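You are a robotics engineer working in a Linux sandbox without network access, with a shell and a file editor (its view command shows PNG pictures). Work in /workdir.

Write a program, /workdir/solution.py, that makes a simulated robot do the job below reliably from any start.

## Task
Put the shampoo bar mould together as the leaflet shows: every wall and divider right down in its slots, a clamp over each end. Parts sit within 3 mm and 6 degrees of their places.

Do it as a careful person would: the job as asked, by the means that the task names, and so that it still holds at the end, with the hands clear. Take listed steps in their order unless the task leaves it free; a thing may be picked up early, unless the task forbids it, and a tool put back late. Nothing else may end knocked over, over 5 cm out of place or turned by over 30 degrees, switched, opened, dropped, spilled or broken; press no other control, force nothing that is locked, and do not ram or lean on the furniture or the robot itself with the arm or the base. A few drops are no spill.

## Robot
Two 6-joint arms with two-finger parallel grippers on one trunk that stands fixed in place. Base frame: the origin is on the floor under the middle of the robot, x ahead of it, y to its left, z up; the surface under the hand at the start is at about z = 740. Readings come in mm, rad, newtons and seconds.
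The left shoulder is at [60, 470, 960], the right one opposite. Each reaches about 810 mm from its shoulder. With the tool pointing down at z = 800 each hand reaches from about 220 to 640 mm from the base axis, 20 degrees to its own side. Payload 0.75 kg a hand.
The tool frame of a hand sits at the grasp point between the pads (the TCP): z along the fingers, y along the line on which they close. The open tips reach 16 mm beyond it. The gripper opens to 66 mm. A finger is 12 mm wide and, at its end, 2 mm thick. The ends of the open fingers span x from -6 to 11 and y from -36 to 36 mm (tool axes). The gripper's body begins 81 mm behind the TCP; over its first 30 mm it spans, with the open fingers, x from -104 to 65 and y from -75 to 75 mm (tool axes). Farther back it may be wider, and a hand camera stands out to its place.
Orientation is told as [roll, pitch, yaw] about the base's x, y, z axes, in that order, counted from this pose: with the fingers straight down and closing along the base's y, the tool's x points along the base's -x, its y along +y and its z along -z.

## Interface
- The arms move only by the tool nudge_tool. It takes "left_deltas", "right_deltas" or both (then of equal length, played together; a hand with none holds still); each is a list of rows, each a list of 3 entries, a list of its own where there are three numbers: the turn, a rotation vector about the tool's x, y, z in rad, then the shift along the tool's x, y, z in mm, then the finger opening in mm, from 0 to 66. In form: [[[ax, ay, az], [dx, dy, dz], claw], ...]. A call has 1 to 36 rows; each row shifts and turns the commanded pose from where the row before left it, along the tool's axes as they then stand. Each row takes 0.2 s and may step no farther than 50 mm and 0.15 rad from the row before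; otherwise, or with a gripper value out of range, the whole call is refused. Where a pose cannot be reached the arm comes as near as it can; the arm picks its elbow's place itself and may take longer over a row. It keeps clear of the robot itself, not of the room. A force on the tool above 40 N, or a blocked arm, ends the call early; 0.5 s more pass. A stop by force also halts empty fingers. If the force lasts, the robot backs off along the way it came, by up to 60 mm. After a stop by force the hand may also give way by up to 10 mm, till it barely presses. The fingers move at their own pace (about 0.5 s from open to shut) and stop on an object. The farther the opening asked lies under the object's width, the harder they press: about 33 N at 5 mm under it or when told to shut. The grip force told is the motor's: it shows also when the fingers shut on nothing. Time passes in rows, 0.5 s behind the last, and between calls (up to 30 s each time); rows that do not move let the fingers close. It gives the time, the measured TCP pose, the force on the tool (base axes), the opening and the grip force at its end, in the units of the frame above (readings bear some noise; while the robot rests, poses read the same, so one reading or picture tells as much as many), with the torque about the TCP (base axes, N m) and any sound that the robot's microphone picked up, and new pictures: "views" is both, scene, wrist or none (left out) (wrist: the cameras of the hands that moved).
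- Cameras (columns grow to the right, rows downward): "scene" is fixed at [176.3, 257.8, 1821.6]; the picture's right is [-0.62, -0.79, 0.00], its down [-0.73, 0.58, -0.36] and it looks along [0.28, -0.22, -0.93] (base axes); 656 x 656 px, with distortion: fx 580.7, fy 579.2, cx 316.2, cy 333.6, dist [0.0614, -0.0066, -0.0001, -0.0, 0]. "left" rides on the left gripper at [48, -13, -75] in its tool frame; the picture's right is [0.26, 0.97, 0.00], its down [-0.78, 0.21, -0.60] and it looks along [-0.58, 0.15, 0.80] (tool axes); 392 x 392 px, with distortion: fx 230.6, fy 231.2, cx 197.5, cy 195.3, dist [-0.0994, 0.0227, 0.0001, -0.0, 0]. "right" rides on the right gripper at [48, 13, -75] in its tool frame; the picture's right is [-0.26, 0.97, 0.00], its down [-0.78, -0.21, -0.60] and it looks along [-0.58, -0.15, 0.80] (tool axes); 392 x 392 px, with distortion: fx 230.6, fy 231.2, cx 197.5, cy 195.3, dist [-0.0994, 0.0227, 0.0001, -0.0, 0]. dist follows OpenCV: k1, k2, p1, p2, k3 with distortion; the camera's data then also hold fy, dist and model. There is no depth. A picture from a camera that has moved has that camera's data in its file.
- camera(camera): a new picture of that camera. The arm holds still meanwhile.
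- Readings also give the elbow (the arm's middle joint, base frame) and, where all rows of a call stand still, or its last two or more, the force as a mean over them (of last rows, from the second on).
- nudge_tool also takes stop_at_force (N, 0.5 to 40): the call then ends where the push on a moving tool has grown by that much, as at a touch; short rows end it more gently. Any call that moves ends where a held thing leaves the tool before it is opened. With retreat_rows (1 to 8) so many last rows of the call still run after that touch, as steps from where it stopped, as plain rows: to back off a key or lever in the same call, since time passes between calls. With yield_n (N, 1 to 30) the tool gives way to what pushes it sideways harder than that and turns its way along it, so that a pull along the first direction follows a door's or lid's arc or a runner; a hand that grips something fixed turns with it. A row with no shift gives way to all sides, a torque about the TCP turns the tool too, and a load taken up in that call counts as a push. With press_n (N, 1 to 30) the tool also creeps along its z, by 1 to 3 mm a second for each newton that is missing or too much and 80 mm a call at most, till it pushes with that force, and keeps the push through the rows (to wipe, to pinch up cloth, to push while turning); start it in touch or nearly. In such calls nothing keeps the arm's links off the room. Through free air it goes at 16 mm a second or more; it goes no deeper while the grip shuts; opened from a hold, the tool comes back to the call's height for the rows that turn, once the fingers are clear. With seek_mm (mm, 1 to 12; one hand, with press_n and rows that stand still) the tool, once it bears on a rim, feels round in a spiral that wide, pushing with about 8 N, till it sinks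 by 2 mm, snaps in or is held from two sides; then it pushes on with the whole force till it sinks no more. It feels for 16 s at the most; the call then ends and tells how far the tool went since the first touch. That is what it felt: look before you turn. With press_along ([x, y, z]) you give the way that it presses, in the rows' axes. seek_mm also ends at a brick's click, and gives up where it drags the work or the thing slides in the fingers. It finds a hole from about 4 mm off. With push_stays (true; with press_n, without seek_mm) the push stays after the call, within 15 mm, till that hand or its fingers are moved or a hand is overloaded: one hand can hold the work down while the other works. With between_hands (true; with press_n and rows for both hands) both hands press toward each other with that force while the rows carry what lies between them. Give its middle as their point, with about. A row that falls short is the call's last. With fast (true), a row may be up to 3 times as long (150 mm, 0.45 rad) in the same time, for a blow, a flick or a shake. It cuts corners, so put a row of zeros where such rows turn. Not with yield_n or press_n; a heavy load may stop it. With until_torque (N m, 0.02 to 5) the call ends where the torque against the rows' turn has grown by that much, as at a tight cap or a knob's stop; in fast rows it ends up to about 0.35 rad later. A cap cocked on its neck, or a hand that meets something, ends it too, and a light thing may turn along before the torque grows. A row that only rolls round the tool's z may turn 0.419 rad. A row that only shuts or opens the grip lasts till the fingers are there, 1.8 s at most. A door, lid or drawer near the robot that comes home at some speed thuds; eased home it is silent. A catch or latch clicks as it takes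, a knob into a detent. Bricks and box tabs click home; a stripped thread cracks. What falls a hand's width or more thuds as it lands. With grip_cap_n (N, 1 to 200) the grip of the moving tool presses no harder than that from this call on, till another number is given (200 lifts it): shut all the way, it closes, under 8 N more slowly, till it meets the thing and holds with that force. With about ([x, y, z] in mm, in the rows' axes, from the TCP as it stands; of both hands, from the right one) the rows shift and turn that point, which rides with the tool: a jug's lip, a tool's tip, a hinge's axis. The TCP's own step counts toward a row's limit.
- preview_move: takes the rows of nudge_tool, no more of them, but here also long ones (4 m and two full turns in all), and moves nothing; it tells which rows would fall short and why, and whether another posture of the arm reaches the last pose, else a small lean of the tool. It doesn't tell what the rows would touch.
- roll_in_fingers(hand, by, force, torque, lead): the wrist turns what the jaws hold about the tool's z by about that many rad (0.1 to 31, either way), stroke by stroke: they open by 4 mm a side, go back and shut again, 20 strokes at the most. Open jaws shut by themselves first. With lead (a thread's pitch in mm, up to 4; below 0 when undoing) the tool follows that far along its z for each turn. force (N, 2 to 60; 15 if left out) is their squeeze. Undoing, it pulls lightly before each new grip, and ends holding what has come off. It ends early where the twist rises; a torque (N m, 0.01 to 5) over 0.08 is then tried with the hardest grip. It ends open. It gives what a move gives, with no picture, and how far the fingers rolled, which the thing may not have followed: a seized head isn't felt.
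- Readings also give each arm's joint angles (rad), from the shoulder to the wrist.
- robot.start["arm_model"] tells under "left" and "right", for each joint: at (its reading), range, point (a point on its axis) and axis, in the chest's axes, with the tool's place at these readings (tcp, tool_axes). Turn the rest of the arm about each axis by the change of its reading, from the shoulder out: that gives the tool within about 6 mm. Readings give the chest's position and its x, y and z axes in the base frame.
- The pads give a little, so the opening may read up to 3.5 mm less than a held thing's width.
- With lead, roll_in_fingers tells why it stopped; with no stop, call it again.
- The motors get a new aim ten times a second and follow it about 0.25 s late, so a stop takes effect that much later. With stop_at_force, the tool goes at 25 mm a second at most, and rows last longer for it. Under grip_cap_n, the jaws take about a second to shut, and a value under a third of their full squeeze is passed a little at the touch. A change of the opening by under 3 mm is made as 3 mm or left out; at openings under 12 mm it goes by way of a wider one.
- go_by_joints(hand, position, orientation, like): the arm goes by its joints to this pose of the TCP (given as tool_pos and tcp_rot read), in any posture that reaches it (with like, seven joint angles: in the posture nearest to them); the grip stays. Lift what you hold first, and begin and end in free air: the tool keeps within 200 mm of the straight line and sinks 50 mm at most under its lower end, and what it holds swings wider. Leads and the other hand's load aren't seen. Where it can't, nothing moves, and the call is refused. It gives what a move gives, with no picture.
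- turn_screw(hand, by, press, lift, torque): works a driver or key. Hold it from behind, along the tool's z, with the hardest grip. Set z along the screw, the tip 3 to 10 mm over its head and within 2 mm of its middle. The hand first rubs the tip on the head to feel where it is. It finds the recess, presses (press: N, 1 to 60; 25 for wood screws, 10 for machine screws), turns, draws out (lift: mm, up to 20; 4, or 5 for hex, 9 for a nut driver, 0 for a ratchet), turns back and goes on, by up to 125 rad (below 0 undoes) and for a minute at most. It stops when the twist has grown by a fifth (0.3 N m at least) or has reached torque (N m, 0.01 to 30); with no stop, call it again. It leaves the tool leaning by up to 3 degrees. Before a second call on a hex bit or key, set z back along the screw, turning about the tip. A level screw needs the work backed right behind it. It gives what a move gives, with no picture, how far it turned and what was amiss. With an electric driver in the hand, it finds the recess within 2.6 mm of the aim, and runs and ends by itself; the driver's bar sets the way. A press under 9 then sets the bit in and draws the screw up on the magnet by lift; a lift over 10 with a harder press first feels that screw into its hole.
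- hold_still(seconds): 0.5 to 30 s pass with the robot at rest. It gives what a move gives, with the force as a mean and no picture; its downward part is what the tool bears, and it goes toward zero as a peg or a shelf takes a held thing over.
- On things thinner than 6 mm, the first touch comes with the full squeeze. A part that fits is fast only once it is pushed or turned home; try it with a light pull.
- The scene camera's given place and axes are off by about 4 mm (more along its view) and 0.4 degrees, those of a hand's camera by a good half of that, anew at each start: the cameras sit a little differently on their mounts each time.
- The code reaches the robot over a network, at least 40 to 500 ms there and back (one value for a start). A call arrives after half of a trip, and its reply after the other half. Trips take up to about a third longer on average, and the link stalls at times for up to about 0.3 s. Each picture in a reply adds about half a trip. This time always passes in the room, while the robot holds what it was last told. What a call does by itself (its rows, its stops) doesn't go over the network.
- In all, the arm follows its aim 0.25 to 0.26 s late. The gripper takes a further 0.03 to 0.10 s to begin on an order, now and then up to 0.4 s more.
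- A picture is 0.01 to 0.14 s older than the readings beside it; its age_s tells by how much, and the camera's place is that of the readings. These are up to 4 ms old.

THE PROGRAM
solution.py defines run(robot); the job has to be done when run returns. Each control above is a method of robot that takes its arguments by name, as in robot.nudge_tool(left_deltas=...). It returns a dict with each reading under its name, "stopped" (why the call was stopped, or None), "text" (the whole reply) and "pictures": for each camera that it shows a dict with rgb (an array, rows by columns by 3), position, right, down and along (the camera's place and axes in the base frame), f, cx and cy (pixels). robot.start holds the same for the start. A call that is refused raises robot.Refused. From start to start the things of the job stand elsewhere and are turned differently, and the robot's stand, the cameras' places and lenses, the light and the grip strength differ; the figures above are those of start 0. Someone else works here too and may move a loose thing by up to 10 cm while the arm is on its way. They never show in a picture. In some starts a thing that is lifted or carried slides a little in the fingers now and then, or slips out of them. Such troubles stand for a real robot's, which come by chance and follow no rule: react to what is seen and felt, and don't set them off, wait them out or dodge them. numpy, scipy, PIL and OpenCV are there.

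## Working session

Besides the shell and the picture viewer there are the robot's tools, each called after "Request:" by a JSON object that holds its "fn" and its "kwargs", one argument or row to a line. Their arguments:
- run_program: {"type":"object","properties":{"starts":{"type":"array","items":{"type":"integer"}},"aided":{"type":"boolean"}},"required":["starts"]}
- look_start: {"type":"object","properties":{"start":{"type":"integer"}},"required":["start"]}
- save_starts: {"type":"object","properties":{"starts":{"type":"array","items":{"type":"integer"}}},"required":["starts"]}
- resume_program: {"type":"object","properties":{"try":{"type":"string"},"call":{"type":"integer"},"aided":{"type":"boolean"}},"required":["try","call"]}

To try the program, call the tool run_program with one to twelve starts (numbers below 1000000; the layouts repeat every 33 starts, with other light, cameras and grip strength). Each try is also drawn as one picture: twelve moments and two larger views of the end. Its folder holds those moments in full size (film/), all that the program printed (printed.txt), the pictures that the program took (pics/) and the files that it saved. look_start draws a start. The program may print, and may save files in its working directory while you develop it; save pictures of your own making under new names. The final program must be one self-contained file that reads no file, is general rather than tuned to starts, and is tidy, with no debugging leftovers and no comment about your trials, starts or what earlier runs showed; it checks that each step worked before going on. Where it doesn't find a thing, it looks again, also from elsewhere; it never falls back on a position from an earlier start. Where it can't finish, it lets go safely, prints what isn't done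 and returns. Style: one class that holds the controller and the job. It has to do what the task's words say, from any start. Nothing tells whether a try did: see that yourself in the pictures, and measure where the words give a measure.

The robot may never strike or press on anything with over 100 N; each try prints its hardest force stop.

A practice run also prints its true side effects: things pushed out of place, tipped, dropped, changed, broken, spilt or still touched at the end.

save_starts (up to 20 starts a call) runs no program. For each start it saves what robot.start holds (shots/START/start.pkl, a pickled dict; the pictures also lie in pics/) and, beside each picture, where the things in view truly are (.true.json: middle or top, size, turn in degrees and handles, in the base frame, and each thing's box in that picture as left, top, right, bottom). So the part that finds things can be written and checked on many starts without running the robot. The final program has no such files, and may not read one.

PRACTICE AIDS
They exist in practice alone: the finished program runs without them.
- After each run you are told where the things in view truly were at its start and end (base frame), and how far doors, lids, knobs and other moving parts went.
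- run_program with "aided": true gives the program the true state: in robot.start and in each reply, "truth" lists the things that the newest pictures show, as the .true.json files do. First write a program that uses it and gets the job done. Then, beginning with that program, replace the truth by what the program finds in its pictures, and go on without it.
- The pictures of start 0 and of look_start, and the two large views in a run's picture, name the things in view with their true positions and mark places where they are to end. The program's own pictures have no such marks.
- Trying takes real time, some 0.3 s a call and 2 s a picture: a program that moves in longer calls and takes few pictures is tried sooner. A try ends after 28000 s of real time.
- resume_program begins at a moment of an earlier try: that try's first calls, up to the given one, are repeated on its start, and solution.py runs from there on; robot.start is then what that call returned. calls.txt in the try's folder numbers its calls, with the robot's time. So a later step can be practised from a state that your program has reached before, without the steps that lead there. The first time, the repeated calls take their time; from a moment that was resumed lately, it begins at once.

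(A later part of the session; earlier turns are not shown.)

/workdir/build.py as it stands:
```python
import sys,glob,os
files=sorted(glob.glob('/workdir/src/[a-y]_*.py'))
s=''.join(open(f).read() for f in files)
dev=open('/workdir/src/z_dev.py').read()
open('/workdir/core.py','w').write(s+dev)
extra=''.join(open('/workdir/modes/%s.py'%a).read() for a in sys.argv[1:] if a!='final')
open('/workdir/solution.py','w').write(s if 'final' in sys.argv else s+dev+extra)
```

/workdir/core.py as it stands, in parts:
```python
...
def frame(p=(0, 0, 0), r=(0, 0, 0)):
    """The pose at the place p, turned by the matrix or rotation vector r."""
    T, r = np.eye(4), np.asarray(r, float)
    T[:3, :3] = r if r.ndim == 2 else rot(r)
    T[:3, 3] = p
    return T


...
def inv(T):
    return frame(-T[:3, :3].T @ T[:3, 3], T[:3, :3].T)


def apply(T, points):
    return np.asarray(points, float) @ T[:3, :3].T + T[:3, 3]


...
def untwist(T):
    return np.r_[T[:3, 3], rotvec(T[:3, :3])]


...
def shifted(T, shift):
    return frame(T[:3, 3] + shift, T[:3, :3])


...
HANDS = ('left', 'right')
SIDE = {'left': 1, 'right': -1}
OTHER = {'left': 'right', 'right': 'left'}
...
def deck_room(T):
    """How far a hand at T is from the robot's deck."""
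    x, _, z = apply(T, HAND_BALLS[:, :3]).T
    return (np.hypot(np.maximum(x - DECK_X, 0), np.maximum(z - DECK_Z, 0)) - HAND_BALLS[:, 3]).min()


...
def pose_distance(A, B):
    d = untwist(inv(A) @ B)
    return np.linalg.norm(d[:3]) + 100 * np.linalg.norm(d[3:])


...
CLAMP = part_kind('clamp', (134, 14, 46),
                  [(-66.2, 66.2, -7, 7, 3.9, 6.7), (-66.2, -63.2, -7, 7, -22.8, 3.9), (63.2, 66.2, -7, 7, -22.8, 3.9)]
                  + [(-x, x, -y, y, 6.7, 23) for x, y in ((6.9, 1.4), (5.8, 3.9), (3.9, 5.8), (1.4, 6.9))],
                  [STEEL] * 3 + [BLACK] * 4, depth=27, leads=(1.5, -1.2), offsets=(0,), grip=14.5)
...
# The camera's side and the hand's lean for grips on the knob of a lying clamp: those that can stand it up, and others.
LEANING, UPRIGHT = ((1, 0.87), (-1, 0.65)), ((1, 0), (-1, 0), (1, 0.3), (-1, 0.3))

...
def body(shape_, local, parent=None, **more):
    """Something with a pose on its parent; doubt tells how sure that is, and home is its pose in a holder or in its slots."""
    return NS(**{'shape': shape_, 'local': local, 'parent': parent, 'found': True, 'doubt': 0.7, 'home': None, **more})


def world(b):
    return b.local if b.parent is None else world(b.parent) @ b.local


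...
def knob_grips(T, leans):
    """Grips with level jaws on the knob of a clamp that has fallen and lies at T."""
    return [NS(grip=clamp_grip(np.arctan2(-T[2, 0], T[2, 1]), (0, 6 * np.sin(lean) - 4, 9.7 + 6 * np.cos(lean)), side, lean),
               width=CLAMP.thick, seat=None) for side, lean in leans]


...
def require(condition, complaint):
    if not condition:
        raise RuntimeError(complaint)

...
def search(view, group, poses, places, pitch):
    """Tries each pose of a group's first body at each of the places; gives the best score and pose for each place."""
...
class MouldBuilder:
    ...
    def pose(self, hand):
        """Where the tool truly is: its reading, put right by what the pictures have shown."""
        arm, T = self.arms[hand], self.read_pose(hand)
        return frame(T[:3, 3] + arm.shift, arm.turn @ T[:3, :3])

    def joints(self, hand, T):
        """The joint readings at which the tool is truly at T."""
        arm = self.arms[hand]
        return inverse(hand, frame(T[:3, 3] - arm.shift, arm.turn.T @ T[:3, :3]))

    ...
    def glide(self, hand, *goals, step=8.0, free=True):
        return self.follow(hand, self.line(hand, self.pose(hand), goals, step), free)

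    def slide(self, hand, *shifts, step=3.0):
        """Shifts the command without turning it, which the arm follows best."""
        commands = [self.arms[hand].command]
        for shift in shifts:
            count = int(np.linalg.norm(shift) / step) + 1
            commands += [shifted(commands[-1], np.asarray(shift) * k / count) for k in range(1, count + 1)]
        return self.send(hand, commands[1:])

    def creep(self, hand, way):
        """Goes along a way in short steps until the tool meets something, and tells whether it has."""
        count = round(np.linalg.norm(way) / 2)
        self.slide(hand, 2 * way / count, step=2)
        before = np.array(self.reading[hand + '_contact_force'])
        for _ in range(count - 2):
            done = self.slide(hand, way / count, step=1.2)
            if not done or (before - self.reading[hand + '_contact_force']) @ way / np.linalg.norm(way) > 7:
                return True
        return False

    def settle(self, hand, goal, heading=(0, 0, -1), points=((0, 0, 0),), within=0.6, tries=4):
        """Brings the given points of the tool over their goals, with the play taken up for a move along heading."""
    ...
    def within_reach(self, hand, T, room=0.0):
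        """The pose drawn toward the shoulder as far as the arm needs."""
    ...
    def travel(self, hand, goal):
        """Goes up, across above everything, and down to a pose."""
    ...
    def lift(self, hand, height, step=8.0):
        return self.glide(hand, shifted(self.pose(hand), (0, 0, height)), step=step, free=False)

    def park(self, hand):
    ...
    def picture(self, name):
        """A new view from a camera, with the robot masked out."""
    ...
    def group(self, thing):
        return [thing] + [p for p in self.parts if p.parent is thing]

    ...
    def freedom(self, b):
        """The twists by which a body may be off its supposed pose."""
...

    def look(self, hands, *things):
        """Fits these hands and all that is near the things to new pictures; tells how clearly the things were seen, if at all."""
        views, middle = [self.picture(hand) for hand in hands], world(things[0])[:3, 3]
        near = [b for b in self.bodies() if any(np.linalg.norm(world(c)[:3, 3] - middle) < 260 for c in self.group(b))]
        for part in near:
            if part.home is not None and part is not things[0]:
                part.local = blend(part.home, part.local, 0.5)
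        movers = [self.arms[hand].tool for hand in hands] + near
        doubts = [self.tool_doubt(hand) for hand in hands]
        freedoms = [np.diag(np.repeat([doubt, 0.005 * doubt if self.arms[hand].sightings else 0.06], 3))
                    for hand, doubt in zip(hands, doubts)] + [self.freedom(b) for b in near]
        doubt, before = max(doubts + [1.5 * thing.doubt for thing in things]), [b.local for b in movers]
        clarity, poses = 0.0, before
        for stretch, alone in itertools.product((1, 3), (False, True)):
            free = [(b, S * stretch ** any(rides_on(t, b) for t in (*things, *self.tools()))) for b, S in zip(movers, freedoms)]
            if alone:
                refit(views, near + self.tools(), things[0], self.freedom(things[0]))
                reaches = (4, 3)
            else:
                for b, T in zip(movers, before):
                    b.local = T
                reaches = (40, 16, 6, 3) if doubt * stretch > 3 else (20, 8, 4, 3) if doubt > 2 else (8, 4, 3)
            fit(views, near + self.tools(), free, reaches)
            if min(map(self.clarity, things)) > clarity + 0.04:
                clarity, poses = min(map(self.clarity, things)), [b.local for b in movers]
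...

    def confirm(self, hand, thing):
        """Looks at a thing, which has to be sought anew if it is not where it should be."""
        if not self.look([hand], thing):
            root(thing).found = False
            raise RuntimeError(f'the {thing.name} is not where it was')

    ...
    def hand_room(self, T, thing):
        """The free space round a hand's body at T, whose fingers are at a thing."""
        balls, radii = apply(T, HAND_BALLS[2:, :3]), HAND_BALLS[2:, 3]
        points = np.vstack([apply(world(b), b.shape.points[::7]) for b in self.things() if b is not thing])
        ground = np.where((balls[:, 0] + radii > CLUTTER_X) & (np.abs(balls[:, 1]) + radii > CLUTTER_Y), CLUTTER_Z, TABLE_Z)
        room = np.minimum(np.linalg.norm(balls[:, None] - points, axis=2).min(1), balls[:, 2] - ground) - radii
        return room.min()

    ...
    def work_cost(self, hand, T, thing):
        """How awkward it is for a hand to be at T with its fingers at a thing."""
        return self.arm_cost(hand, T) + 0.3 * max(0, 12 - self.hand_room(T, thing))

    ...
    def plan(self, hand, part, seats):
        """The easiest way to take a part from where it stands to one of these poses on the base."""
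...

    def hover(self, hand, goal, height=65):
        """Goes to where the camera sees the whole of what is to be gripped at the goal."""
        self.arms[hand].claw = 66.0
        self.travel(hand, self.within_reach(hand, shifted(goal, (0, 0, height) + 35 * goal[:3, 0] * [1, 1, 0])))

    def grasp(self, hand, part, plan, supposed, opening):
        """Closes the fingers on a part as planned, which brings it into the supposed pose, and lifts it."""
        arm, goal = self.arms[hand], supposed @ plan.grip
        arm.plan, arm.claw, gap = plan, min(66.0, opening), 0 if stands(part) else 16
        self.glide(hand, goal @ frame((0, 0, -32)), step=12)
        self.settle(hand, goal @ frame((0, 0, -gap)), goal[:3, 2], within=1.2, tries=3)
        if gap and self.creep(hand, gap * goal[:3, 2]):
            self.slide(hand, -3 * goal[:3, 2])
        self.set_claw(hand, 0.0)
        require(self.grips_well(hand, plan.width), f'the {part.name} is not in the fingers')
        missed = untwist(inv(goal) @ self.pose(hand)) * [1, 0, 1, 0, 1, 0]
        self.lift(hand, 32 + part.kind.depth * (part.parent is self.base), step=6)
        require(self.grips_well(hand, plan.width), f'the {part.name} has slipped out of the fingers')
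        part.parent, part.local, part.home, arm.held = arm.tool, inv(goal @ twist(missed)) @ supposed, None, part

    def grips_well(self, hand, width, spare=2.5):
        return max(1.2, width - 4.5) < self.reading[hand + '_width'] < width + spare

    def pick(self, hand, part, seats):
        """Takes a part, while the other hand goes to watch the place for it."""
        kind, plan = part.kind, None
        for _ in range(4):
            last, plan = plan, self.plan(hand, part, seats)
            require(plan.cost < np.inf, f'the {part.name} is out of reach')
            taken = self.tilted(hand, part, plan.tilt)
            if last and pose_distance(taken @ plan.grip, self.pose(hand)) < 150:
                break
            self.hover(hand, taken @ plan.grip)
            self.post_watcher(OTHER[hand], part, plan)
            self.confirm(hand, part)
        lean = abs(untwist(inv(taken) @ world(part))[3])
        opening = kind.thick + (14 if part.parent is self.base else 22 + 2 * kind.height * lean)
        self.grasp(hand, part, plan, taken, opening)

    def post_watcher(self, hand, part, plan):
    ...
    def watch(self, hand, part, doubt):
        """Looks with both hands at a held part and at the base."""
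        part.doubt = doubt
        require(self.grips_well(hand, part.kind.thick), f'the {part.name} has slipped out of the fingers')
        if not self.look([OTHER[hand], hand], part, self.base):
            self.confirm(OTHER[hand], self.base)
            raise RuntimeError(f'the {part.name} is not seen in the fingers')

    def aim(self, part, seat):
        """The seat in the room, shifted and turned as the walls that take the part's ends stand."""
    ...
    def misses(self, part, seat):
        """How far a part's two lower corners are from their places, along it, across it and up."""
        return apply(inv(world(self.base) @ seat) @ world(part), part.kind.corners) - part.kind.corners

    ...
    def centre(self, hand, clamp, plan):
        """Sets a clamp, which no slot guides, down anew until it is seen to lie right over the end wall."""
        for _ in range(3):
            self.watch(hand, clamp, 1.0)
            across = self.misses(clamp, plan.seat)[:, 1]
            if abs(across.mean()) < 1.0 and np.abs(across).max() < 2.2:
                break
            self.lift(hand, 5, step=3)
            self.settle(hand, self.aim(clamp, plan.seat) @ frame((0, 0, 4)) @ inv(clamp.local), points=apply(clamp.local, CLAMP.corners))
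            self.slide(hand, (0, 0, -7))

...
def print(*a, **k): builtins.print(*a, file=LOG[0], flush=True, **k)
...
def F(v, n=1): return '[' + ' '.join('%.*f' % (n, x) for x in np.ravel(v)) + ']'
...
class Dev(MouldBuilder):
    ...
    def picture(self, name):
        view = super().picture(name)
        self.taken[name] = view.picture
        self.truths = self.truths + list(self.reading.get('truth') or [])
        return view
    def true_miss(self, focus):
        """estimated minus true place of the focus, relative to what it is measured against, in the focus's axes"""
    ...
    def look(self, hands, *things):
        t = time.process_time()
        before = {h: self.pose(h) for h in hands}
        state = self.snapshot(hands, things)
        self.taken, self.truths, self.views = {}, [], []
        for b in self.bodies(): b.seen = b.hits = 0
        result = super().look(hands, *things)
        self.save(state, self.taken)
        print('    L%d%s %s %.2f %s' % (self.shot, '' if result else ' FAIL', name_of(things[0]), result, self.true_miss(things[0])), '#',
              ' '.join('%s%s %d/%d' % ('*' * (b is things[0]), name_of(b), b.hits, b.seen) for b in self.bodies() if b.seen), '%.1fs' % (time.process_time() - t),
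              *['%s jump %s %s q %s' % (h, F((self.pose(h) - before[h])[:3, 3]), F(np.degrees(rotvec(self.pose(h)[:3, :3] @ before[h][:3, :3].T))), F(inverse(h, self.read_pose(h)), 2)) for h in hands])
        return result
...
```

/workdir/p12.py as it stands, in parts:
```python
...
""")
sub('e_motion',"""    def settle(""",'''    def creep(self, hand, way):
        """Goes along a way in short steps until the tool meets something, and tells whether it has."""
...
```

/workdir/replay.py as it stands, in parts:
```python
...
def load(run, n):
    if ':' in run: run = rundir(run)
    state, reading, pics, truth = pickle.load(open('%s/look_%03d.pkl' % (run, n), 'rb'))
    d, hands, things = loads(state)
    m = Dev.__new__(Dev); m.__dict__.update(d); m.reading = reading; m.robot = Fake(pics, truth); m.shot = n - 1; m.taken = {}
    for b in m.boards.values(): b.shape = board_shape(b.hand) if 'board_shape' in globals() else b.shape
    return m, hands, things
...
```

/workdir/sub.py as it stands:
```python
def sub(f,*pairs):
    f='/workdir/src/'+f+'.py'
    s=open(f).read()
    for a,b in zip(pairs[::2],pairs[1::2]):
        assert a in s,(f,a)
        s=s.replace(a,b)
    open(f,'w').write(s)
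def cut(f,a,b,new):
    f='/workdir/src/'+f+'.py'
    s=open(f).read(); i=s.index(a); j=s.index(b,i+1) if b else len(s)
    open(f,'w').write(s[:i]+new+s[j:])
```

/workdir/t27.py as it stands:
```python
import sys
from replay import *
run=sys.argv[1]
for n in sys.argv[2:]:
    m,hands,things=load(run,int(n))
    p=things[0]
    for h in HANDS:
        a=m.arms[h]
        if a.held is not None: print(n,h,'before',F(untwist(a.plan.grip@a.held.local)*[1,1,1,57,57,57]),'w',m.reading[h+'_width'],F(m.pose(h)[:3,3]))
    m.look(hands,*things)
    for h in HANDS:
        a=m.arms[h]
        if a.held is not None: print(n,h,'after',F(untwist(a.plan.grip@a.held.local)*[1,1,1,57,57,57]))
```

```bash
cd /workdir && cat > t29.py <<'E'
import re,glob,sys,numpy as np
for run in sys.argv[1:]:
    rows=[]
    for f in sorted(glob.glob('runs/%03d_start*/log.txt'%int(run))):
        last=''
        for l in open(f):
            if l.startswith('== pick'): last=l.strip()
            m=re.search(r'^  (in\d+|!! NOT IN\d+) (\w+).*# slip \[(.*)\]',l)
            if m:
                s=np.array(m.group(3).split(),float); rows.append(s)
                if abs(s[0])>4 or abs(s[2])>4 or abs(s[4])>4: print(f[5:-8],m.group(2),s,last[8:50])
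    rows=np.array(rows); print(run,len(rows),np.median(rows,0))
E
python t29.py 24 27 29; sed -n '60,100p' runs/029_start118/calls.txt | tr '\n' ';' | cut -c1-1200
```

```text
024_start120 end [ -2.6   0.2 -12.3  -0.6   6.9   0.2] right end [651 -356 774] t 290.8
024_start120 end [ 19.2  -2.8 -33.3  -5.3 -29.5  -1.3] right end [648 -210 774] t 373.5
024_start120 long [-2.1 -0.  -9.3  0.   0.1 -0.1] left long [652 312 774] t 514.1
024_start121 side [ 1.2 -0.  -4.2 -0.1 -0.6  0.1] left side [500 302 780] t 100.1
024_start121 short [-3.6  0.3  8.2  0.3  0.9  0.1] right short [591 -267 780] t 509.3
024_start121 clamp [-4.5 -0.1  3.   0.2  1.1 -0.2] left clamp [389 378 767] t 689.8
024_start122 long [-2.8 -0.5 -0.2 -0.5  8.   0.1] left long [642 271 774] t 307.9
024_start122 long [-3.  -0.5 -0.2 -0.5  8.4  0.2] left long [642 271 774] t 307.9
024_start122 long [-2.8 -0.5 -0.4 -0.5  8.4  0.1] left long [642 271 774] t 307.9
024_start122 clamp [-4.4  0.4  3.8 -0.3  0.5  0.3] right clamp [365 -350 762] t 626.2
024_start123 clamp [-8.4 -0.1 10.   0.2  1.  -0.2] left clamp [428 446 766] t 734.9
024_start124 clamp [ -4.6   0.4 -10.9  -0.4   2.6  -7.1] left clamp [436 347 767] t 746.1
024_start125 end [ 0.1 -0.   6.6  0.1  0.2 -0.1] right end [659 -176 774] t 325.6
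024_start125 long [-0.2 -0.3  6.2 -0.  -0.1 -0.2] left long [653 383 774] t 375.9
024_start125 clamp [-5.1 -0.2  3.8 -0.1  1.  -0.2] left clamp [366 419 762] t 692.9
024_start126 end [-1.3  0.3  5.8  0.   3.4 -0.1] right end [649 -339 774] t 279.9
024_start126 end [-1.7  0.3  6.9  0.   7.7  0.1] right end [649 -339 774] t 279.9
024_start126 end [-1.8  0.3  6.7 -0.1  8.1 -0.1] right end [649 -339 774] t 279.9
024_start126 end [-1.7  0.4  7.1 -0.1  7.9  0.1] right end [649 -339 774] t 279.9
024_start126 short [-1.3  0.3  7.8 -0.1 -0.5  0.1] right short [573 -333 780] t 816.2
024_start127 end [-1.6  0.4  4.4  0.2  0.  -0. ] right end [656 -302 774] t 256.3
024_start127 short [-1.1  0.4  4.5  0.   0.3  0. ] right short [518 -302 780] t 530.9
024_start128 long [-1.6 -0.1 -3.8 -0.1  5.3  0.2] left long [653 262 774] t 313.7
024_start128 short [-2.   0.3  0.6  0.2  4.7 -0.2] right short [524 -262 780] t 367.1
024_start128 clamp [-6.4  0.4  5.6 -0.9  1.5  0.7] right clamp [369 -340 767] t 592.9
024_start129 end [  3.3  -0.3 -13.1  -0.8  -0.4   0.3] right end [658 -270 774] t 357.1
024_start130 side [-0.3  0.  -4.9  0.2  0.5 -0.5] left side [571 285 780] t 176.3
024_start131 end [-1.6  0.2  9.  -0.   0.5 -0.1] right end [666 -350 774] t 180.2
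24 142 [-1.05  0.    1.25 -0.1   0.2   0.  ]
027_start104 end [ 2.3 -0.7 -1.1  0.1 -4.9  0.6] right end [658 -167 774] t 280.4
027_start104 clamp [-2.2 -0.2 -1.4 -0.  -5.3  0.1] right clamp [421 -53 818] t 1002.2
027_start110 side [-0.2 -0.7  5.8 -0.8 -0.3 -0.3] left side [577 309 780] t 173.4
027_start110 long [ 0.8 -0.4  7.1 -0.2 -1.5 -0.2] left long [647 307 774] t 384.0
027_start110 short [-2.6  0.1  4.6 -0.1  0.5 -0.2] right short [513 -271 780] t 456.4
027_start110 short [-3.   0.1  6.  -0.1 -0.  -0.2] right short [509 -417 780] t 529.2
027_start110 clamp [ 5.1 -0.1 -2.9  0.  -1.8  0. ] left clamp [278 68 822] t 1491.5
027_start117 end [ 0.1 -0.2  5.8  0.1  0.1 -0.2] right end [651 -270 774] t 279.7
027_start125 clamp [-4.2  0.1  1.4 -1.   0.8  0.2] right clamp [278 -176 763] t 947.9
027_start129 clamp [-10.2   0.1   7.4  -0.2   1.5   0.5] right clamp [294 -203 762] t 1000.9
27 63 [-0.7 -0.1  1.3 -0.1  0.1  0. ]
029_start100 end [ 0.6 -0.2  6.2  0.1  0.5  0.4] right end [662 -268 774] t 238.6
029_start104 end [ 0.3  0.2 -7.6  0.2 -3.4  0. ] right end [656 -311 774] t 188.3
029_start104 short [  6.5   1.2 -18.8   2.1  -1.4  -0.3] right short [588 -166 780] t 459.5
029_start108 end [ 1.9  0.2  2.5 -0.4 -8.1 -0.1] right end [650 -416 774] t 232.4
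029_start117 long [-1.7  0.1  6.6 -0.3 -3.   0.2] left long [641 246 774] t 328.9
029_start117 clamp [-7.1  0.   8.8  0.9  1.1 -0.1] left clamp [286 237 759] t 1512.6
029_start118 side [ 1.2  0.2 33.3 -0.  15.7 -0.3] left side [522 276 780] t 102.3
029_start118 short [  0.9   0.1 -16.9   0.1   8.8   0.2] right short [575 -413 780] t 659.1
029_start118 clamp [ 7.1  0.2 14.8 -0.9 -2.2  0.2] left clamp [303 207 764] t 1308.6
029_start118 clamp [ 7.   0.1 15.  -1.1 -2.1  0.2] left clamp [303 207 764] t 1308.6
029_start125 clamp [ 4.4 -0.   0.4 -0.4 -0.2  0.3] right clamp [304 -173 761] t 1017.0
29 66 [-0.4  0.   1.5  0.   0.  -0.1]
60 119.4 s nudge_tool;61 120.3 s nudge_tool;62 120.5 s camera;63 120.9 s camera;64 122.8 s nudge_tool;65 125.3 s nudge_tool;66 126.6 s nudge_tool;67 128.7 s nudge_tool;68 136.7 s nudge_tool;69 137.6 s nudge_tool;70 137.8 s camera;71 138.1 s camera;72 141.1 s nudge_tool;73 142.8 s nudge_tool;74 143.0 s camera;75 143.3 s camera;76 145.2 s nudge_tool;77 146.9 s nudge_tool;78 148.6 s nudge_tool;79 149.8 s nudge_tool;80 150.0 s camera;81 150.3 s camera;82 151.3 s nudge_tool;83 153.7 s nudge_tool;84 153.9 s camera;85 154.2 s camera;86 158.2 s camera;87 161.4 s nudge_tool;88 162.3 s go_by_joints;89 163.2 s nudge_tool;90 166.7 s nudge_tool;91 167.8 s nudge_tool;92 171.0 s nudge_tool;93 172.2 s nudge_tool;94 172.4 s camera;95 178.1 s nudge_tool;96 179.0 s nudge_tool;97 179.2 s camera;98 183.1 s nudge_tool;99 184.4 s nudge_tool;100 184.6 s camera;
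```

```bash
cd /workdir && sed -n '/K120/,/K131/p' runs/029_start118/log.txt | sed 's/#.*s \(left\|right\)/# \1/' | cut -c1-170 | head -9; awk '$2>1135 && $2<1200' runs/029_start118/calls.txt | awk '{printf "%s %s %s; ", $1,$2,substr($4,1,3)}'; echo; sed -n '/K114/,/K125/p' runs/029_start117/log.txt | sed 's/#.*s \(left\|right\)/# \1/' | cut -c1-170 | head -9;  awk '$2>1205 && $2<1275' runs/029_start117/calls.txt | awk '{printf "%s %s %s; ", $1,$2,substr($4,1,3)}'
```

```text
    K120 at [283 177] [0.88 0.63] abs [-1.0 2.7 -0.6] dyaw 1 tilt 90 up [0.01 0.98 0.19] 5s
== stand up left
    L121 clamp 0.85 abs [-1.6 2.1 0.6] dyaw -0 tilt 90 # left jump [-1.5 -0.3 -0.7] [-0.2 0.3 -0.4] q [0.90 0.08 2.10 0.08 0.87 -0.01]
    L122 clamp 0.85 abs [-1.5 2.2 0.6] dyaw 1 tilt 90 # left jump [-0.4 6.8 2.7] [-1.5 2.6 -3.8] q [0.91 0.29 2.01 0.07 0.86 2.77]
  !! stop left [317 259 762] t 1184.9 ): the force on the tool passed its limit at 58 N  []
    L123 clamp 0.86 abs [1.1 4.5 0.7] dyaw -0 tilt 90 # left jump [1.3 0.1 0.1] [-0.5 0.2 -1.4] q [0.72 0.06 2.15 0.10 0.86 -0.03]
    L124 clamp 0.84 abs [1.0 4.6 0.7] dyaw -0 tilt 90 # left jump [-8.6 -6.5 -5.8] [0.0 -0.2 -1.4] q [0.24 0.34 2.24 0.94 0.89 0.70]
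    L125 clamp 0.94 abs [0.4 3.5 -2.1] dyaw 0 tilt 0 # left jump [-2.1 0.9 5.5] [0.2 0.5 0.4] q [0.74 0.06 2.12 0.07 0.87 0.03]
== pick left clamp [300 228 761] t 1257.7
621 1137.5 nud; 622 1139.2 nud; 623 1139.4 cam; 624 1141.2 nud; 625 1143.3 nud; 626 1145.0 nud; 627 1146.1 nud; 628 1147.2 nud; 629 1148.3 nud; 630 1149.4 nud; 631 1150.5 nud; 632 1151.7 nud; 633 1152.8 nud; 634 1154.1 nud; 635 1156.5 nud; 636 1165.1 nud; 637 1169.8 nud; 638 1172.4 nud; 639 1173.7 nud; 640 1174.8 nud; 641 1175.9 nud; 642 1177.0 nud; 643 1178.1 nud; 644 1179.2 nud; 645 1180.3 nud; 646 1181.5 nud; 647 1182.6 nud; 648 1183.7 nud; 649 1184.9 nud; 650 1187.2 nud; 651 1192.3 nud; 652 1193.3 go_; 653 1194.6 nud; 654 1194.8 cam; 
    K114 at [283 280] [0.86 0.70] abs [1.4 2.3 2.2] dyaw -1 tilt 90 up [-0.04 1.00 0.07] 3s
== stand up left
    L115 clamp 0.91 abs [-0.2 1.2 2.4] dyaw -0 tilt 90 # left jump [0.8 0.6 -0.5] [-0.9 -0.3 0.0] q [0.65 -0.07 2.29 0.09 0.88 -0.06]
    L116 clamp 0.88 abs [-0.4 1.3 2.4] dyaw -0 tilt 90 # left jump [14.5 -8.2 10.0] [-1.0 -1.3 -1.7] q [0.78 0.30 2.00 -0.08 1.06 2.75]
  !! stop left [293 260 764] t 1256.6 ): the force on the tool passed its limit at 52 N  []
    L117 clamp 0.88 abs [-2.2 3.2 2.5] dyaw 1 tilt 90 # left jump [-0.4 0.7 2.6] [0.1 0.4 -0.1] q [0.76 0.03 2.19 0.09 0.91 -0.05]
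    L118 clamp 0.85 abs [-1.9 3.1 2.5] dyaw 1 tilt 90 # left jump [-1.0 1.1 1.6] [-0.2 -0.2 0.0] q [0.18 0.31 2.26 0.92 0.95 0.69]
    L119 clamp 0.93 abs [1.6 1.1 -3.0] dyaw 0 tilt 0 # left jump [0.2 -1.6 0.9] [-0.0 0.3 0.1] q [0.76 0.02 2.17 0.07 0.89 -0.02]
== pick left clamp [286 240 760] t 1329.6
628 1208.5 nud; 629 1210.3 nud; 630 1210.5 cam; 631 1212.5 nud; 632 1214.4 nud; 633 1215.6 nud; 634 1216.8 nud; 635 1218.0 nud; 636 1219.1 nud; 637 1220.3 nud; 638 1221.5 nud; 639 1222.8 nud; 640 1223.7 nud; 641 1225.4 nud; 642 1227.8 nud; 643 1236.5 nud; 644 1240.8 nud; 645 1243.5 nud; 646 1244.8 nud; 647 1246.0 nud; 648 1247.2 nud; 649 1248.4 nud; 650 1249.6 nud; 651 1250.8 nud; 652 1252.0 nud; 653 1253.2 nud; 654 1254.4 nud; 655 1255.6 nud; 656 1256.6 nud; 657 1259.0 nud; 658 1263.9 nud; 659 1264.9 go_; 660 1266.3 nud; 661 1266.6 cam; 662 1273.3 nud; 
```

```bash
cd /workdir && cat > solution.py <<'E'
import numpy as np
from scipy.spatial.transform import Rotation
def run(robot):
    r = robot.start; h = 'left'
    R = Rotation.from_euler('xyz', r[h + '_tcp_rot']).as_matrix() @ np.diag([-1.0, 1, -1])
    d = R.T @ np.array([0, 0, -1.0])
    print(r[h + '_tool_pos'], r[h + '_contact_force'])
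    for k in range(15):
        r = robot.nudge_tool(left_deltas=[[[0, 0, 0], d.tolist(), 0]] * 2)
        print(k, r[h + '_tool_pos'], r[h + '_contact_force'], r[h+'_width'], str(r['stopped'])[:150])
        if r['stopped']: break
    print(r['text'])
E
```

```text
(no output)
```

Request:
{"fn": "resume_program", "kwargs": {
  "try": "029_start117",
  "call": 644,
  "aided": true
}}

```text
start 117: the program ran to its end; ended at 1259 s after 15 calls; force stops 0; side effects: md clamp1 is still touched; picture: runs/030_start117/film.png
truly, at the start (base frame, mm): mould base middle [515.0, -44.0, 752.0], turned 28.0 degrees; mould side middle [504.0, 263.0, 780.0], turned -97.0 degrees; mould end middle [649.0, -268.0, 774.0], turned -89.0 degrees; mould clamp middle [374.0, -386.0, 763.0], turned -82.0 degrees; mould side middle [569.0, 256.0, 780.0], turned -97.0 degrees; mould end middle [652.0, -412.0, 774.0], turned -89.0 degrees; mould clamp middle [457.0, 379.0, 756.0], turned 119.0 degrees; long divider middle [639.0, 248.0, 774.0], turned -97.0 degrees; short divider middle [514.0, -270.0, 780.0], turned -89.0 degrees; short divider middle [517.0, -414.0, 780.0], turned -89.0 degrees; short divider middle [579.0, -269.0, 780.0], turned -89.0 degrees; short divider middle [582.0, -413.0, 780.0], turned -89.0 degrees; parts board middle [551.0, -342.0, 759.0], turned -89.0 degrees; teal t-shirt middle [556.0, -618.0, 776.0], its own corners (two of the hem, then the upper outer ends) [[569.0, -700.0, 746.0], [552.0, -631.0, 745.0], [660.0, -571.0, 745.0], [481.0, -675.0, 745.0]], the middle of its top edge [581.0, -540.0, 750.0], 19% lying open; parts board middle [539.0, 259.0, 759.0], turned -97.0 degrees; laundry tub middle [565.0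, -626.0, 782.0], turned -90.0 degrees
truly, at the end (base frame, mm): mould base middle [352.0, 0.0, 752.0], turned -47.0 degrees; mould side middle [392.0, 39.0, 783.0], turned 133.0 degrees; mould end middle [280.0, 78.0, 789.0], turned -137.0 degrees; mould clamp middle [423.0, -76.0, 810.0], turned 43.0 degrees; mould side middle [310.0, -38.0, 783.0], turned -47.0 degrees; mould end middle [423.0, -76.0, 789.0], turned 43.0 degrees; mould clamp middle [292.0, 243.0, 863.0], turned 157.0 degrees; long divider middle [352.0, 1.0, 789.0], turned -47.0 degrees; short divider middle [392.0, -43.0, 795.0], turned 43.0 degrees; short divider middle [365.0, -13.0, 795.0], turned 43.0 degrees; short divider middle [338.0, 16.0, 795.0], turned 43.0 degrees; short divider middle [311.0, 45.0, 795.0], turned 43.0 degrees; parts board middle [540.0, 259.0, 759.0], turned -97.0 degrees; laundry tub middle [565.0, 566.0, 782.0], turned -90.0 degrees; checked towel middle [585.0, 589.0, 772.0], its own corners [[482.0, 575.0, 745.0], [552.0, 491.0, 751.0], [725.0, 667.0, 831.0], [510.0, 566.0, 812.0]], 17% lying open
[297.2, 255.8, 899.9] [5.0, -3.6, -4.7]
0 [297.4, 255.9, 899.8] [4.9, -2.6, -1.5] 12.6 None
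1 [298.7, 255.7, 899.7] [4.1, -1.6, 0.4] 12.6 None
2 [298.9, 255.5, 899.4] [3.0, -1.5, 1.6] 12.6 None
3 [297.9, 254.8, 898.0] [1.2, -0.2, 2.5] 12.6 None
4 [298.4, 254.7, 896.6] [-1.3, 0.2, 1.6] 12.6 None
5 [298.9, 254.9, 895.0] [0.0, -0.9, 3.0] 12.6 None
6 [298.8, 255.0, 892.8] [1.2, 0.0, 3.0] 12.6 None
7 [299.3, 254.7, 891.0] [0.1, -0.5, 3.0] 12.6 None
8 [299.1, 255.0, 888.8] [0.6, -0.6, 4.3] 12.6 None
9 [299.5, 254.7, 887.3] [0.1, -0.2, 3.0] 12.6 None
10 [299.6, 254.4, 885.6] [0.3, 0.5, 3.9] 12.6 None
11 [299.1, 254.8, 883.2] [0.3, 0.2, 2.5] 12.6 None
12 [299.5, 254.7, 881.2] [0.5, 0.2, 3.9] 12.6 None
13 [300.1, 254.2, 879.8] [0.4, -0.1, 3.9] 12.6 None
14 [300.2, 253.9, 877.9] [0.4, 0.3, 3.8] 12.6 None
time_s: 1258.8
left_tool_pos: [300.2, 253.9, 877.9]
left_tcp_rot: [-0.071, -0.361, -1.915]
left_contact_force: [0.4, 0.3, 3.8]
left_ft_torque: [0.1, 0.18, -0.1]
left_width: 12.6
left_finger_force: 32.7
left_joint angles: [0.51, 0.086, 0.0, 2.168, 0.456, 0.953, -1.698]
left_elbow: [133.9, 428.0, 1253.9]
right_tool_pos: [142.7, -179.1, 964.7]
right_tcp_rot: [0.035, 0.0, 1.265]
right_contact_force: [0.1, 0.5, -0.4]
right_ft_torque: [0.0, 0.02, 0.01]
right_width: 65.9
right_finger_force: 0.0
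right_joint angles: [1.271, -0.131, 0.0, 2.044, 0.037, 1.229, -0.007]
right_elbow: [65.9, -451.0, 1265.0]
left joints allow a turn about the tool's z of: [1.222, -4.712]
chest position: [0.1, 0.0, 960.0]
chest axes: [[1.0, 0.0, 0.0], [0.0, 1.0, 0.0], [0.0, 0.0, 1.0]]
```

Request:
{"fn": "resume_program", "kwargs": {
  "try": "029_start117",
  "call": 645,
  "aided": true
}}

```text
start 117: the program ran to its end; ended at 1262 s after 15 calls; force stops 1, the hardest at 42 N; side effects: md clamp1 is still touched; picture: runs/031_start117/film.png
truly, at the start (base frame, mm): mould base middle [515.0, -44.0, 752.0], turned 28.0 degrees; mould side middle [504.0, 263.0, 780.0], turned -97.0 degrees; mould end middle [649.0, -268.0, 774.0], turned -89.0 degrees; mould clamp middle [374.0, -386.0, 763.0], turned -82.0 degrees; mould side middle [569.0, 256.0, 780.0], turned -97.0 degrees; mould end middle [652.0, -412.0, 774.0], turned -89.0 degrees; mould clamp middle [457.0, 379.0, 756.0], turned 119.0 degrees; long divider middle [639.0, 248.0, 774.0], turned -97.0 degrees; short divider middle [514.0, -270.0, 780.0], turned -89.0 degrees; short divider middle [517.0, -414.0, 780.0], turned -89.0 degrees; short divider middle [579.0, -269.0, 780.0], turned -89.0 degrees; short divider middle [582.0, -413.0, 780.0], turned -89.0 degrees; parts board middle [551.0, -342.0, 759.0], turned -89.0 degrees; teal t-shirt middle [556.0, -618.0, 776.0], its own corners (two of the hem, then the upper outer ends) [[569.0, -700.0, 746.0], [552.0, -631.0, 745.0], [660.0, -571.0, 745.0], [481.0, -675.0, 745.0]], the middle of its top edge [581.0, -540.0, 750.0], 19% lying open; parts board middle [539.0, 259.0, 759.0], turned -97.0 degrees; laundry tub middle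 [565.0, -626.0, 782.0], turned -90.0 degrees
truly, at the end (base frame, mm): mould base middle [352.0, 0.0, 752.0], turned -47.0 degrees; mould side middle [392.0, 39.0, 783.0], turned 133.0 degrees; mould end middle [280.0, 78.0, 789.0], turned -137.0 degrees; mould clamp middle [423.0, -76.0, 810.0], turned 43.0 degrees; mould side middle [310.0, -38.0, 783.0], turned -47.0 degrees; mould end middle [423.0, -76.0, 789.0], turned 43.0 degrees; mould clamp middle [291.0, 240.0, 749.0], turned 157.0 degrees; long divider middle [352.0, 1.0, 789.0], turned -47.0 degrees; short divider middle [365.0, -13.0, 795.0], turned 43.0 degrees; short divider middle [338.0, 16.0, 795.0], turned 43.0 degrees; short divider middle [311.0, 45.0, 795.0], turned 43.0 degrees; parts board middle [540.0, 259.0, 759.0], turned -97.0 degrees; laundry tub middle [565.0, 566.0, 782.0], turned -90.0 degrees; checked towel middle [585.0, 589.0, 772.0], its own corners [[482.0, 575.0, 745.0], [552.0, 491.0, 751.0], [725.0, 667.0, 831.0], [510.0, 566.0, 812.0]], 17% lying open
[302.7, 252.6, 780.9] [0.9, -0.5, 3.1]
0 [302.3, 252.2, 779.2] [0.7, 0.4, 3.8] 12.6 None
1 [302.1, 252.5, 777.0] [-0.2, 0.5, 3.3] 12.6 None
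2 [302.3, 252.4, 775.3] [0.4, -0.4, 3.6] 12.6 None
3 [301.8, 252.9, 772.4] [-0.7, 0.4, 2.9] 12.6 None
4 [302.2, 253.2, 770.4] [-1.2, 0.4, 3.7] 12.6 None
5 [302.3, 253.1, 768.2] [-0.8, 0.8, 4.2] 12.6 None
6 [302.2, 253.2, 766.7] [-0.8, 0.4, 4.2] 12.6 None
7 [302.1, 253.3, 764.9] [-0.8, -0.4, 4.6] 12.6 None
8 [302.3, 253.6, 763.4] [-2.3, 2.2, 4.9] 12.6 None
9 [302.3, 254.1, 761.4] [-5.2, 4.5, 8.7] 12.6 None
10 [302.5, 254.0, 761.3] [-6.0, 5.7, 16.2] 12.6 None
11 [302.8, 253.9, 761.2] [-6.5, 5.7, 21.6] 12.6 None
12 [302.8, 253.7, 761.4] [-9.9, 8.3, 30.2] 12.6 None
13 [303.0, 253.6, 761.4] [-12.0, 11.6, 35.7] 12.6 None
14 [302.8, 253.6, 761.6] [-1.3, 1.0, 4.6] 12.6 stopped in row 2 (left hand): the force on the tool passed its limit at 42 N (the readings are from after the stop); the commanded pose is now the mea
time_s: 1261.6
left_tool_pos: [302.8, 253.6, 761.6]
left_tcp_rot: [-0.061, -0.375, -1.907]
left_contact_force: [-1.3, 1.0, 4.6]
left_ft_torque: [-0.01, -0.21, 0.11]
left_width: 12.6
left_finger_force: 32.7
left_joint angles: [0.497, 0.412, 0.0, 2.236, 0.696, 0.616, -2.021]
left_elbow: [213.0, 387.1, 1210.9]
right_tool_pos: [142.7, -179.1, 964.7]
right_tcp_rot: [0.035, 0.0, 1.265]
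right_contact_force: [-0.1, 0.1, 0.2]
right_ft_torque: [-0.01, 0.0, 0.03]
right_width: 65.9
right_finger_force: 0.1
right_joint angles: [1.271, -0.131, 0.0, 2.044, 0.037, 1.229, -0.007]
right_elbow: [65.9, -451.0, 1265.0]
left joints allow a turn about the tool's z of: [1.047, -5.061]
chest position: [-0.0, -0.1, 960.0]
chest axes: [[1.0, -0.0001, 0.0001], [0.0001, 1.0, 0.0001], [-0.0001, -0.0001, 1.0]]
stops so far: 1, the hardest at 42 N
stopped in row 2 (left hand): the force on the tool passed its limit at 42 N (the readings are from after the stop); the commanded pose is now the measured one
```

```bash
cd /workdir && cat > p13.py <<'E'
from sub import *
sub('e_motion', '''        """Goes along a way in short steps until the tool meets something, and tells whether it has."""
        count = round(np.linalg.norm(way) / 2)
        self.slide(hand, 2 * way / count, step=2)
        before = np.array(self.reading[hand + '_contact_force'])
        for _ in range(count - 2):
            done = self.slide(hand, way / count, step=1.2)
            if not done or (before - self.reading[hand + '_contact_force']) @ way / np.linalg.norm(way) > 7:
                return True
        return False
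''', '''        """Goes along a way in short steps until the tool meets something, and eases off there."""
        heading = way / np.linalg.norm(way)
        self.slide(hand, 4 * heading, step=2)
        before = np.array(self.reading[hand + '_contact_force'])
        for _ in range(round(way @ heading / 2) - 2):
            if not self.slide(hand, 2 * heading, step=1.2) or (before - self.reading[hand + '_contact_force']) @ heading > 7:
                self.slide(hand, -5 * heading)
                break
''',
'''        return self.glide(hand, shifted(self.pose(hand), (0, 0, height)), step=step, free=False)
''', '''        goal = shifted(self.pose(hand), (0, 0, height))
        self.glide(hand, goal, step=step, free=False)
        shortfall = (goal - self.pose(hand))[2, 3]
        if shortfall > 10:
            self.slide(hand, (0, 0, shortfall), step=step)
''',
'''    def look(self, hands, *things):''', '''    def look(self, hands, *things, earlier=()):''',
'''views, middle = [self.picture(hand) for hand in hands], world''', '''views, middle = [*earlier, *map(self.picture, hands)], world''',
'''things[0], self.freedom(things[0]))''', '''things[0], stretch * self.freedom(things[0]))''',
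'''    def confirm(self, hand, thing):''', '''    def confirm(self, hand, thing, *earlier):''',
'''self.look([hand], thing):''', '''self.look([hand], thing, earlier=earlier):''')
sub('g_job', '''        if gap and self.creep(hand, gap * goal[:3, 2]):
            self.slide(hand, -3 * goal[:3, 2])
''', '''        if gap:
            self.creep(hand, gap * goal[:3, 2])
''',
'''    def hover(self, hand, goal, height=65):
        """Goes to where the camera sees the whole of what is to be gripped at the goal."""
        self.arms[hand].claw = 66.0
        self.travel(hand, self.within_reach(hand, shifted(goal, (0, 0, height) + 35 * goal[:3, 0] * [1, 1, 0])))
''', '''    def gauge(self, hand, part, goal):
        """Looks at a part from here and from a pose nearby, which together tell how far off it is."""
        arm = self.arms[hand]
        view, eye = self.picture(hand), world(arm.camera)
        self.glide(hand, goal, step=12)
        view.camera = body(None, inv(self.pose(hand)) @ eye, arm.tool)
        self.confirm(hand, part, view)
''',
'''            if last and pose_distance(taken @ plan.grip, self.pose(hand)) < 150:
                break
            self.hover(hand, taken @ plan.grip)
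            self.post_watcher(OTHER[hand], part, plan)
            self.confirm(hand, part)
''', '''            goal = taken @ plan.grip
            if last and pose_distance(goal, self.pose(hand)) < 150:
                break
            above, self.arms[hand].claw = shifted(goal, (0, 0, 65) + 35 * goal[:3, 0] * [1, 1, 0]), 66.0
            self.travel(hand, self.within_reach(hand, above @ frame((0, 40 * SIDE[hand], 0))))
            self.post_watcher(OTHER[hand], part, plan)
            self.gauge(hand, part, above)
''',
'''            across = self.misses(clamp, plan.seat)[:, 1]
''', '''            _, across, heights = self.misses(clamp, plan.seat).T
''',
'''            self.settle(hand, self.aim(clamp, plan.seat) @ frame((0, 0, 4)) @ inv(clamp.local), points=apply(clamp.local, CLAMP.corners))
''', '''            over = self.aim(clamp, plan.seat) @ frame((0, 0, 4 + max(0, heights.mean())))
            self.settle(hand, over @ inv(clamp.local), points=apply(clamp.local, CLAMP.corners))
''')
sub('c_parts', '((1, 0), (-1, 0), (1, 0.3), (-1, 0.3))', 'tuple(itertools.product((1, -1), (0, 0.3, -0.25)))')
sub('z_dev', 'def look(self, hands, *things):', 'def look(self, hands, *things, **k):', 'result = super().look(hands, *things)', 'result = super().look(hands, *things, **k)')
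E
python p13.py && python build.py && python t27.py 29:118 26 30 | cut -c1-150 && cat > t30.py <<'E'
from replay import *
m,hands,things=load('29:100',88); m.look(hands,*things); c=things[0]; T=world(c); print(T)
for h in HANDS:
  for leans in (LEANING,UPRIGHT):
    for l,p in zip(leans,knob_grips(T,leans)):
        G=T@p.grip
        print(h,l,'cost %.1f deck %.0f hand %.0f'%(m.work_cost(h,G,c),deck_room(G),m.hand_room(G,c)),F(m.joints(h,G),2))
E
python t30.py | cut -c1-150
```

```text
Traceback (most recent call last):
  File "/workdir/p13.py", line 2, in <module>
    sub('e_motion', '''        """Goes along a way in short steps until the tool meets something, and tells whether it has."""
    ~~~^^^^^^^^^^^^^^^^^^^^^^^^^^^^^^^^^^^^^^^^^^^^^^^^^^^^^^^^^^^^^^^^^^^^^^^^^^^^^^^^^^^^^^^^^^^^^^^^^^^^^^^^^^^^^^^^^^^^^^^
  File "/workdir/sub.py", line 5, in sub
    assert a in s,(f,a)
           ^^^^^^
AssertionError: ('/workdir/src/e_motion.py', '    def look(self, hands, *things):')
python3.13: can't open file '/workdir/t30.py': [Errno 2] No such file or directory
```

```bash
cd /workdir && cat sub.py && grep -n "def look\|def confirm\|def creep" src/*.py && python - <<'E'
s=open('p13.py').read()
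s=s.replace("""''',
'''    def look(self, hands, *things):''',""","""''')
sub('f_find', '''    def look(self, hands, *things):''',""",1)
open('p13.py','w').write(s)
E
grep -c "eases off" src/e_motion.py
```

```text
def sub(f,*pairs):
    f='/workdir/src/'+f+'.py'
    s=open(f).read()
    for a,b in zip(pairs[::2],pairs[1::2]):
        assert a in s,(f,a)
        s=s.replace(a,b)
    open(f,'w').write(s)
def cut(f,a,b,new):
    f='/workdir/src/'+f+'.py'
    s=open(f).read(); i=s.index(a); j=s.index(b,i+1) if b else len(s)
    open(f,'w').write(s[:i]+new+s[j:])
src/e_motion.py:118:    def creep(self, hand, way):
src/f_find.py:51:    def look(self, hands, *things):
src/f_find.py:91:    def confirm(self, hand, thing):
src/z_dev.py:72:    def look(self, hands, *things):
0
```

```bash
cd /workdir && python p13.py && python build.py && python t27.py 29:118 26 30 | cut -c1-150; cat > t30.py <<'E'
from replay import *
m,hands,things=load('29:100',88); m.look(hands,*things); c=things[0]; T=world(c); print(T)
for h in ('right',):
  for leans in (LEANING,UPRIGHT):
    for l,p in zip(leans,knob_grips(T,leans)):
        G=T@p.grip
        print(h,l,'cost %.1f deck %.0f hand %.0f'%(m.work_cost(h,G,c),deck_room(G),m.hand_room(G,c)),F(m.joints(h,G),2))
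E
python t30.py | cut -c1-150
```

```text
26 left before [0.3 -0.1 -1.5 -0.4 -0.5 -0.2] w 11.2 [388.5 43.8 826.6]
    L26 FAIL side 0.00 rel [-5.8 -1.4 -32.1] # base 476/524 *side 227/514 3.2s right jump [0.0 0.0 0.0] [0.0 0.0 0.0] q [1.05 0.17 1.98 -0.08 0.37 0.1
26 left after [0.3 -0.1 -1.5 -0.4 -0.5 -0.2]
30 left before [-0.1 -1.0 0.1 -0.5 1.7 -0.4] w 11.2 [390.8 40.6 885.5]
    L30 FAIL side 0.00 rel [-4.0 -1.6 -30.8] # base 619/655 *side 213/488 3.6s right jump [0.0 0.0 0.0] [0.0 0.0 0.0] q [1.03 0.15 2.01 -0.05 0.35 0.1
30 left after [-0.1 -1.0 0.1 -0.5 1.7 -0.4]
    L88 clamp 0.90 abs [6.0 -3.9 7.8] dyaw -1 tilt 90 # base 157/158 *clamp 230/251 side 50/57 end 3/3 short 1/2 0.3s right jump [0.1 -2.9 1.4] [-0.2 
[[   0.    -0.2   -1.   258. ]
 [  -1.     0.1   -0.1 -196.9]
 [   0.1    1.    -0.2  754.8]
 [   0.     0.     0.     1. ]]
right (1, 0.87) cost 117.0 deck -55 hand 2 [1.62 0.72 2.35 -1.56 1.10 3.07]
right (-1, 0.65) cost 119.0 deck -55 hand -4 [1.54 0.59 2.39 -1.54 0.88 -0.20]
right (1, 0) cost 9.2 deck -29 hand 76 [1.13 0.37 2.30 -0.53 0.40 1.54]
right (1, 0.3) cost 11.0 deck -39 hand 57 [1.32 0.41 2.38 -1.29 0.52 2.45]
right (1, -0.25) cost 5.6 deck -13 hand 69 [0.98 0.41 2.18 0.03 0.55 0.89]
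right (-1, 0) cost 10.9 deck -37 hand 68 [1.14 0.37 2.31 -0.54 0.40 -1.57]
right (-1, 0.3) cost 12.1 deck -44 hand 38 [1.34 0.42 2.39 -1.29 0.53 -0.67]
right (-1, -0.25) cost 6.8 deck -19 hand 80 [1.00 0.41 2.20 0.03 0.55 -2.24]
```

```bash
cd /workdir && cat > t31.py <<'E'
from replay import *
import io,contextlib
cases=[('29:118',26),('29:118',30)]
for run,n in cases:
  for d in (2,3,4,6,8):
    m,hands,things=load(run,n); things[0].doubt=d
    with contextlib.redirect_stdout(io.StringIO()): r=m.look(hands,*things)
    p=things[0]; a=m.arms[hands[1]]
    print(run,n,d,'%.2f'%r,F(untwist(a.plan.grip@p.local)*[1,1,1,57,57,57]),m.true_miss(p))
E
python t31.py; grep -h "not seen in the fingers" runs/02[0-9]_*/log.txt | wc -l; grep -l "not seen in the fingers" runs/02[0-9]_*/log.txt
```

```text
29:118 26 2 0.00 [0.3 -0.1 -1.5 -0.4 -0.5 -0.2] rel [-5.8 -1.4 -32.1]
29:118 26 3 0.62 [2.1 2.6 41.2 -2.9 14.9 0.2] rel [-1.5 -0.4 5.3]
29:118 26 4 0.74 [2.7 2.0 35.0 -2.7 17.0 0.5] rel [-0.8 -0.4 1.0]
29:118 26 6 0.83 [5.6 -0.4 31.9 -0.4 15.5 0.2] rel [-1.5 -1.3 0.3]
29:118 26 8 0.80 [6.1 -0.4 32.1 -0.3 16.1 -0.0] rel [-0.7 -1.3 0.5]
29:118 30 2 0.00 [-0.1 -1.0 0.1 -0.5 1.7 -0.4] rel [-4.0 -1.6 -30.8]
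29:118 30 3 0.73 [-8.8 -0.4 33.0 0.4 12.9 0.5] rel [-1.9 -2.3 -0.5]
29:118 30 4 0.84 [5.4 -0.4 31.9 -0.2 15.4 0.3] rel [-0.9 -1.4 -0.2]
29:118 30 6 0.78 [1.1 0.1 32.4 0.4 14.9 -0.1] rel [-0.9 -1.5 -0.1]
29:118 30 8 0.78 [0.8 0.2 32.5 0.4 14.9 -0.1] rel [-0.9 -1.7 -0.1]
9
runs/021_start10/log.txt
runs/021_start19/log.txt
runs/024_start120/log.txt
runs/029_start118/log.txt
```

```bash
cd /workdir && cat > p14.py <<'E'
from sub import *
sub('g_job', '''        """Looks with both hands at a held part and at the base."""
        part.doubt = doubt
        require(self.grips_well(hand, part.kind.thick), f'the {part.name} has slipped out of the fingers')
        if not self.look([OTHER[hand], hand], part, self.base):
            self.confirm(OTHER[hand], self.base)
            raise RuntimeError(f'the {part.name} is not seen in the fingers')
''', '''        """Looks with both hands at the base and at a held part, which may have slid a long way in the fingers."""
        require(self.grips_well(hand, part.kind.thick), f'the {part.name} has slipped out of the fingers')
        for part.doubt in (doubt, 6.0):
            if self.look([OTHER[hand], hand], part, self.base):
                return
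        self.confirm(OTHER[hand], self.base)
        raise RuntimeError(f'the {part.name} is not seen in the fingers')
''')
E
python p14.py && python build.py && python -c "import solution"
```

```text
(no output)
```

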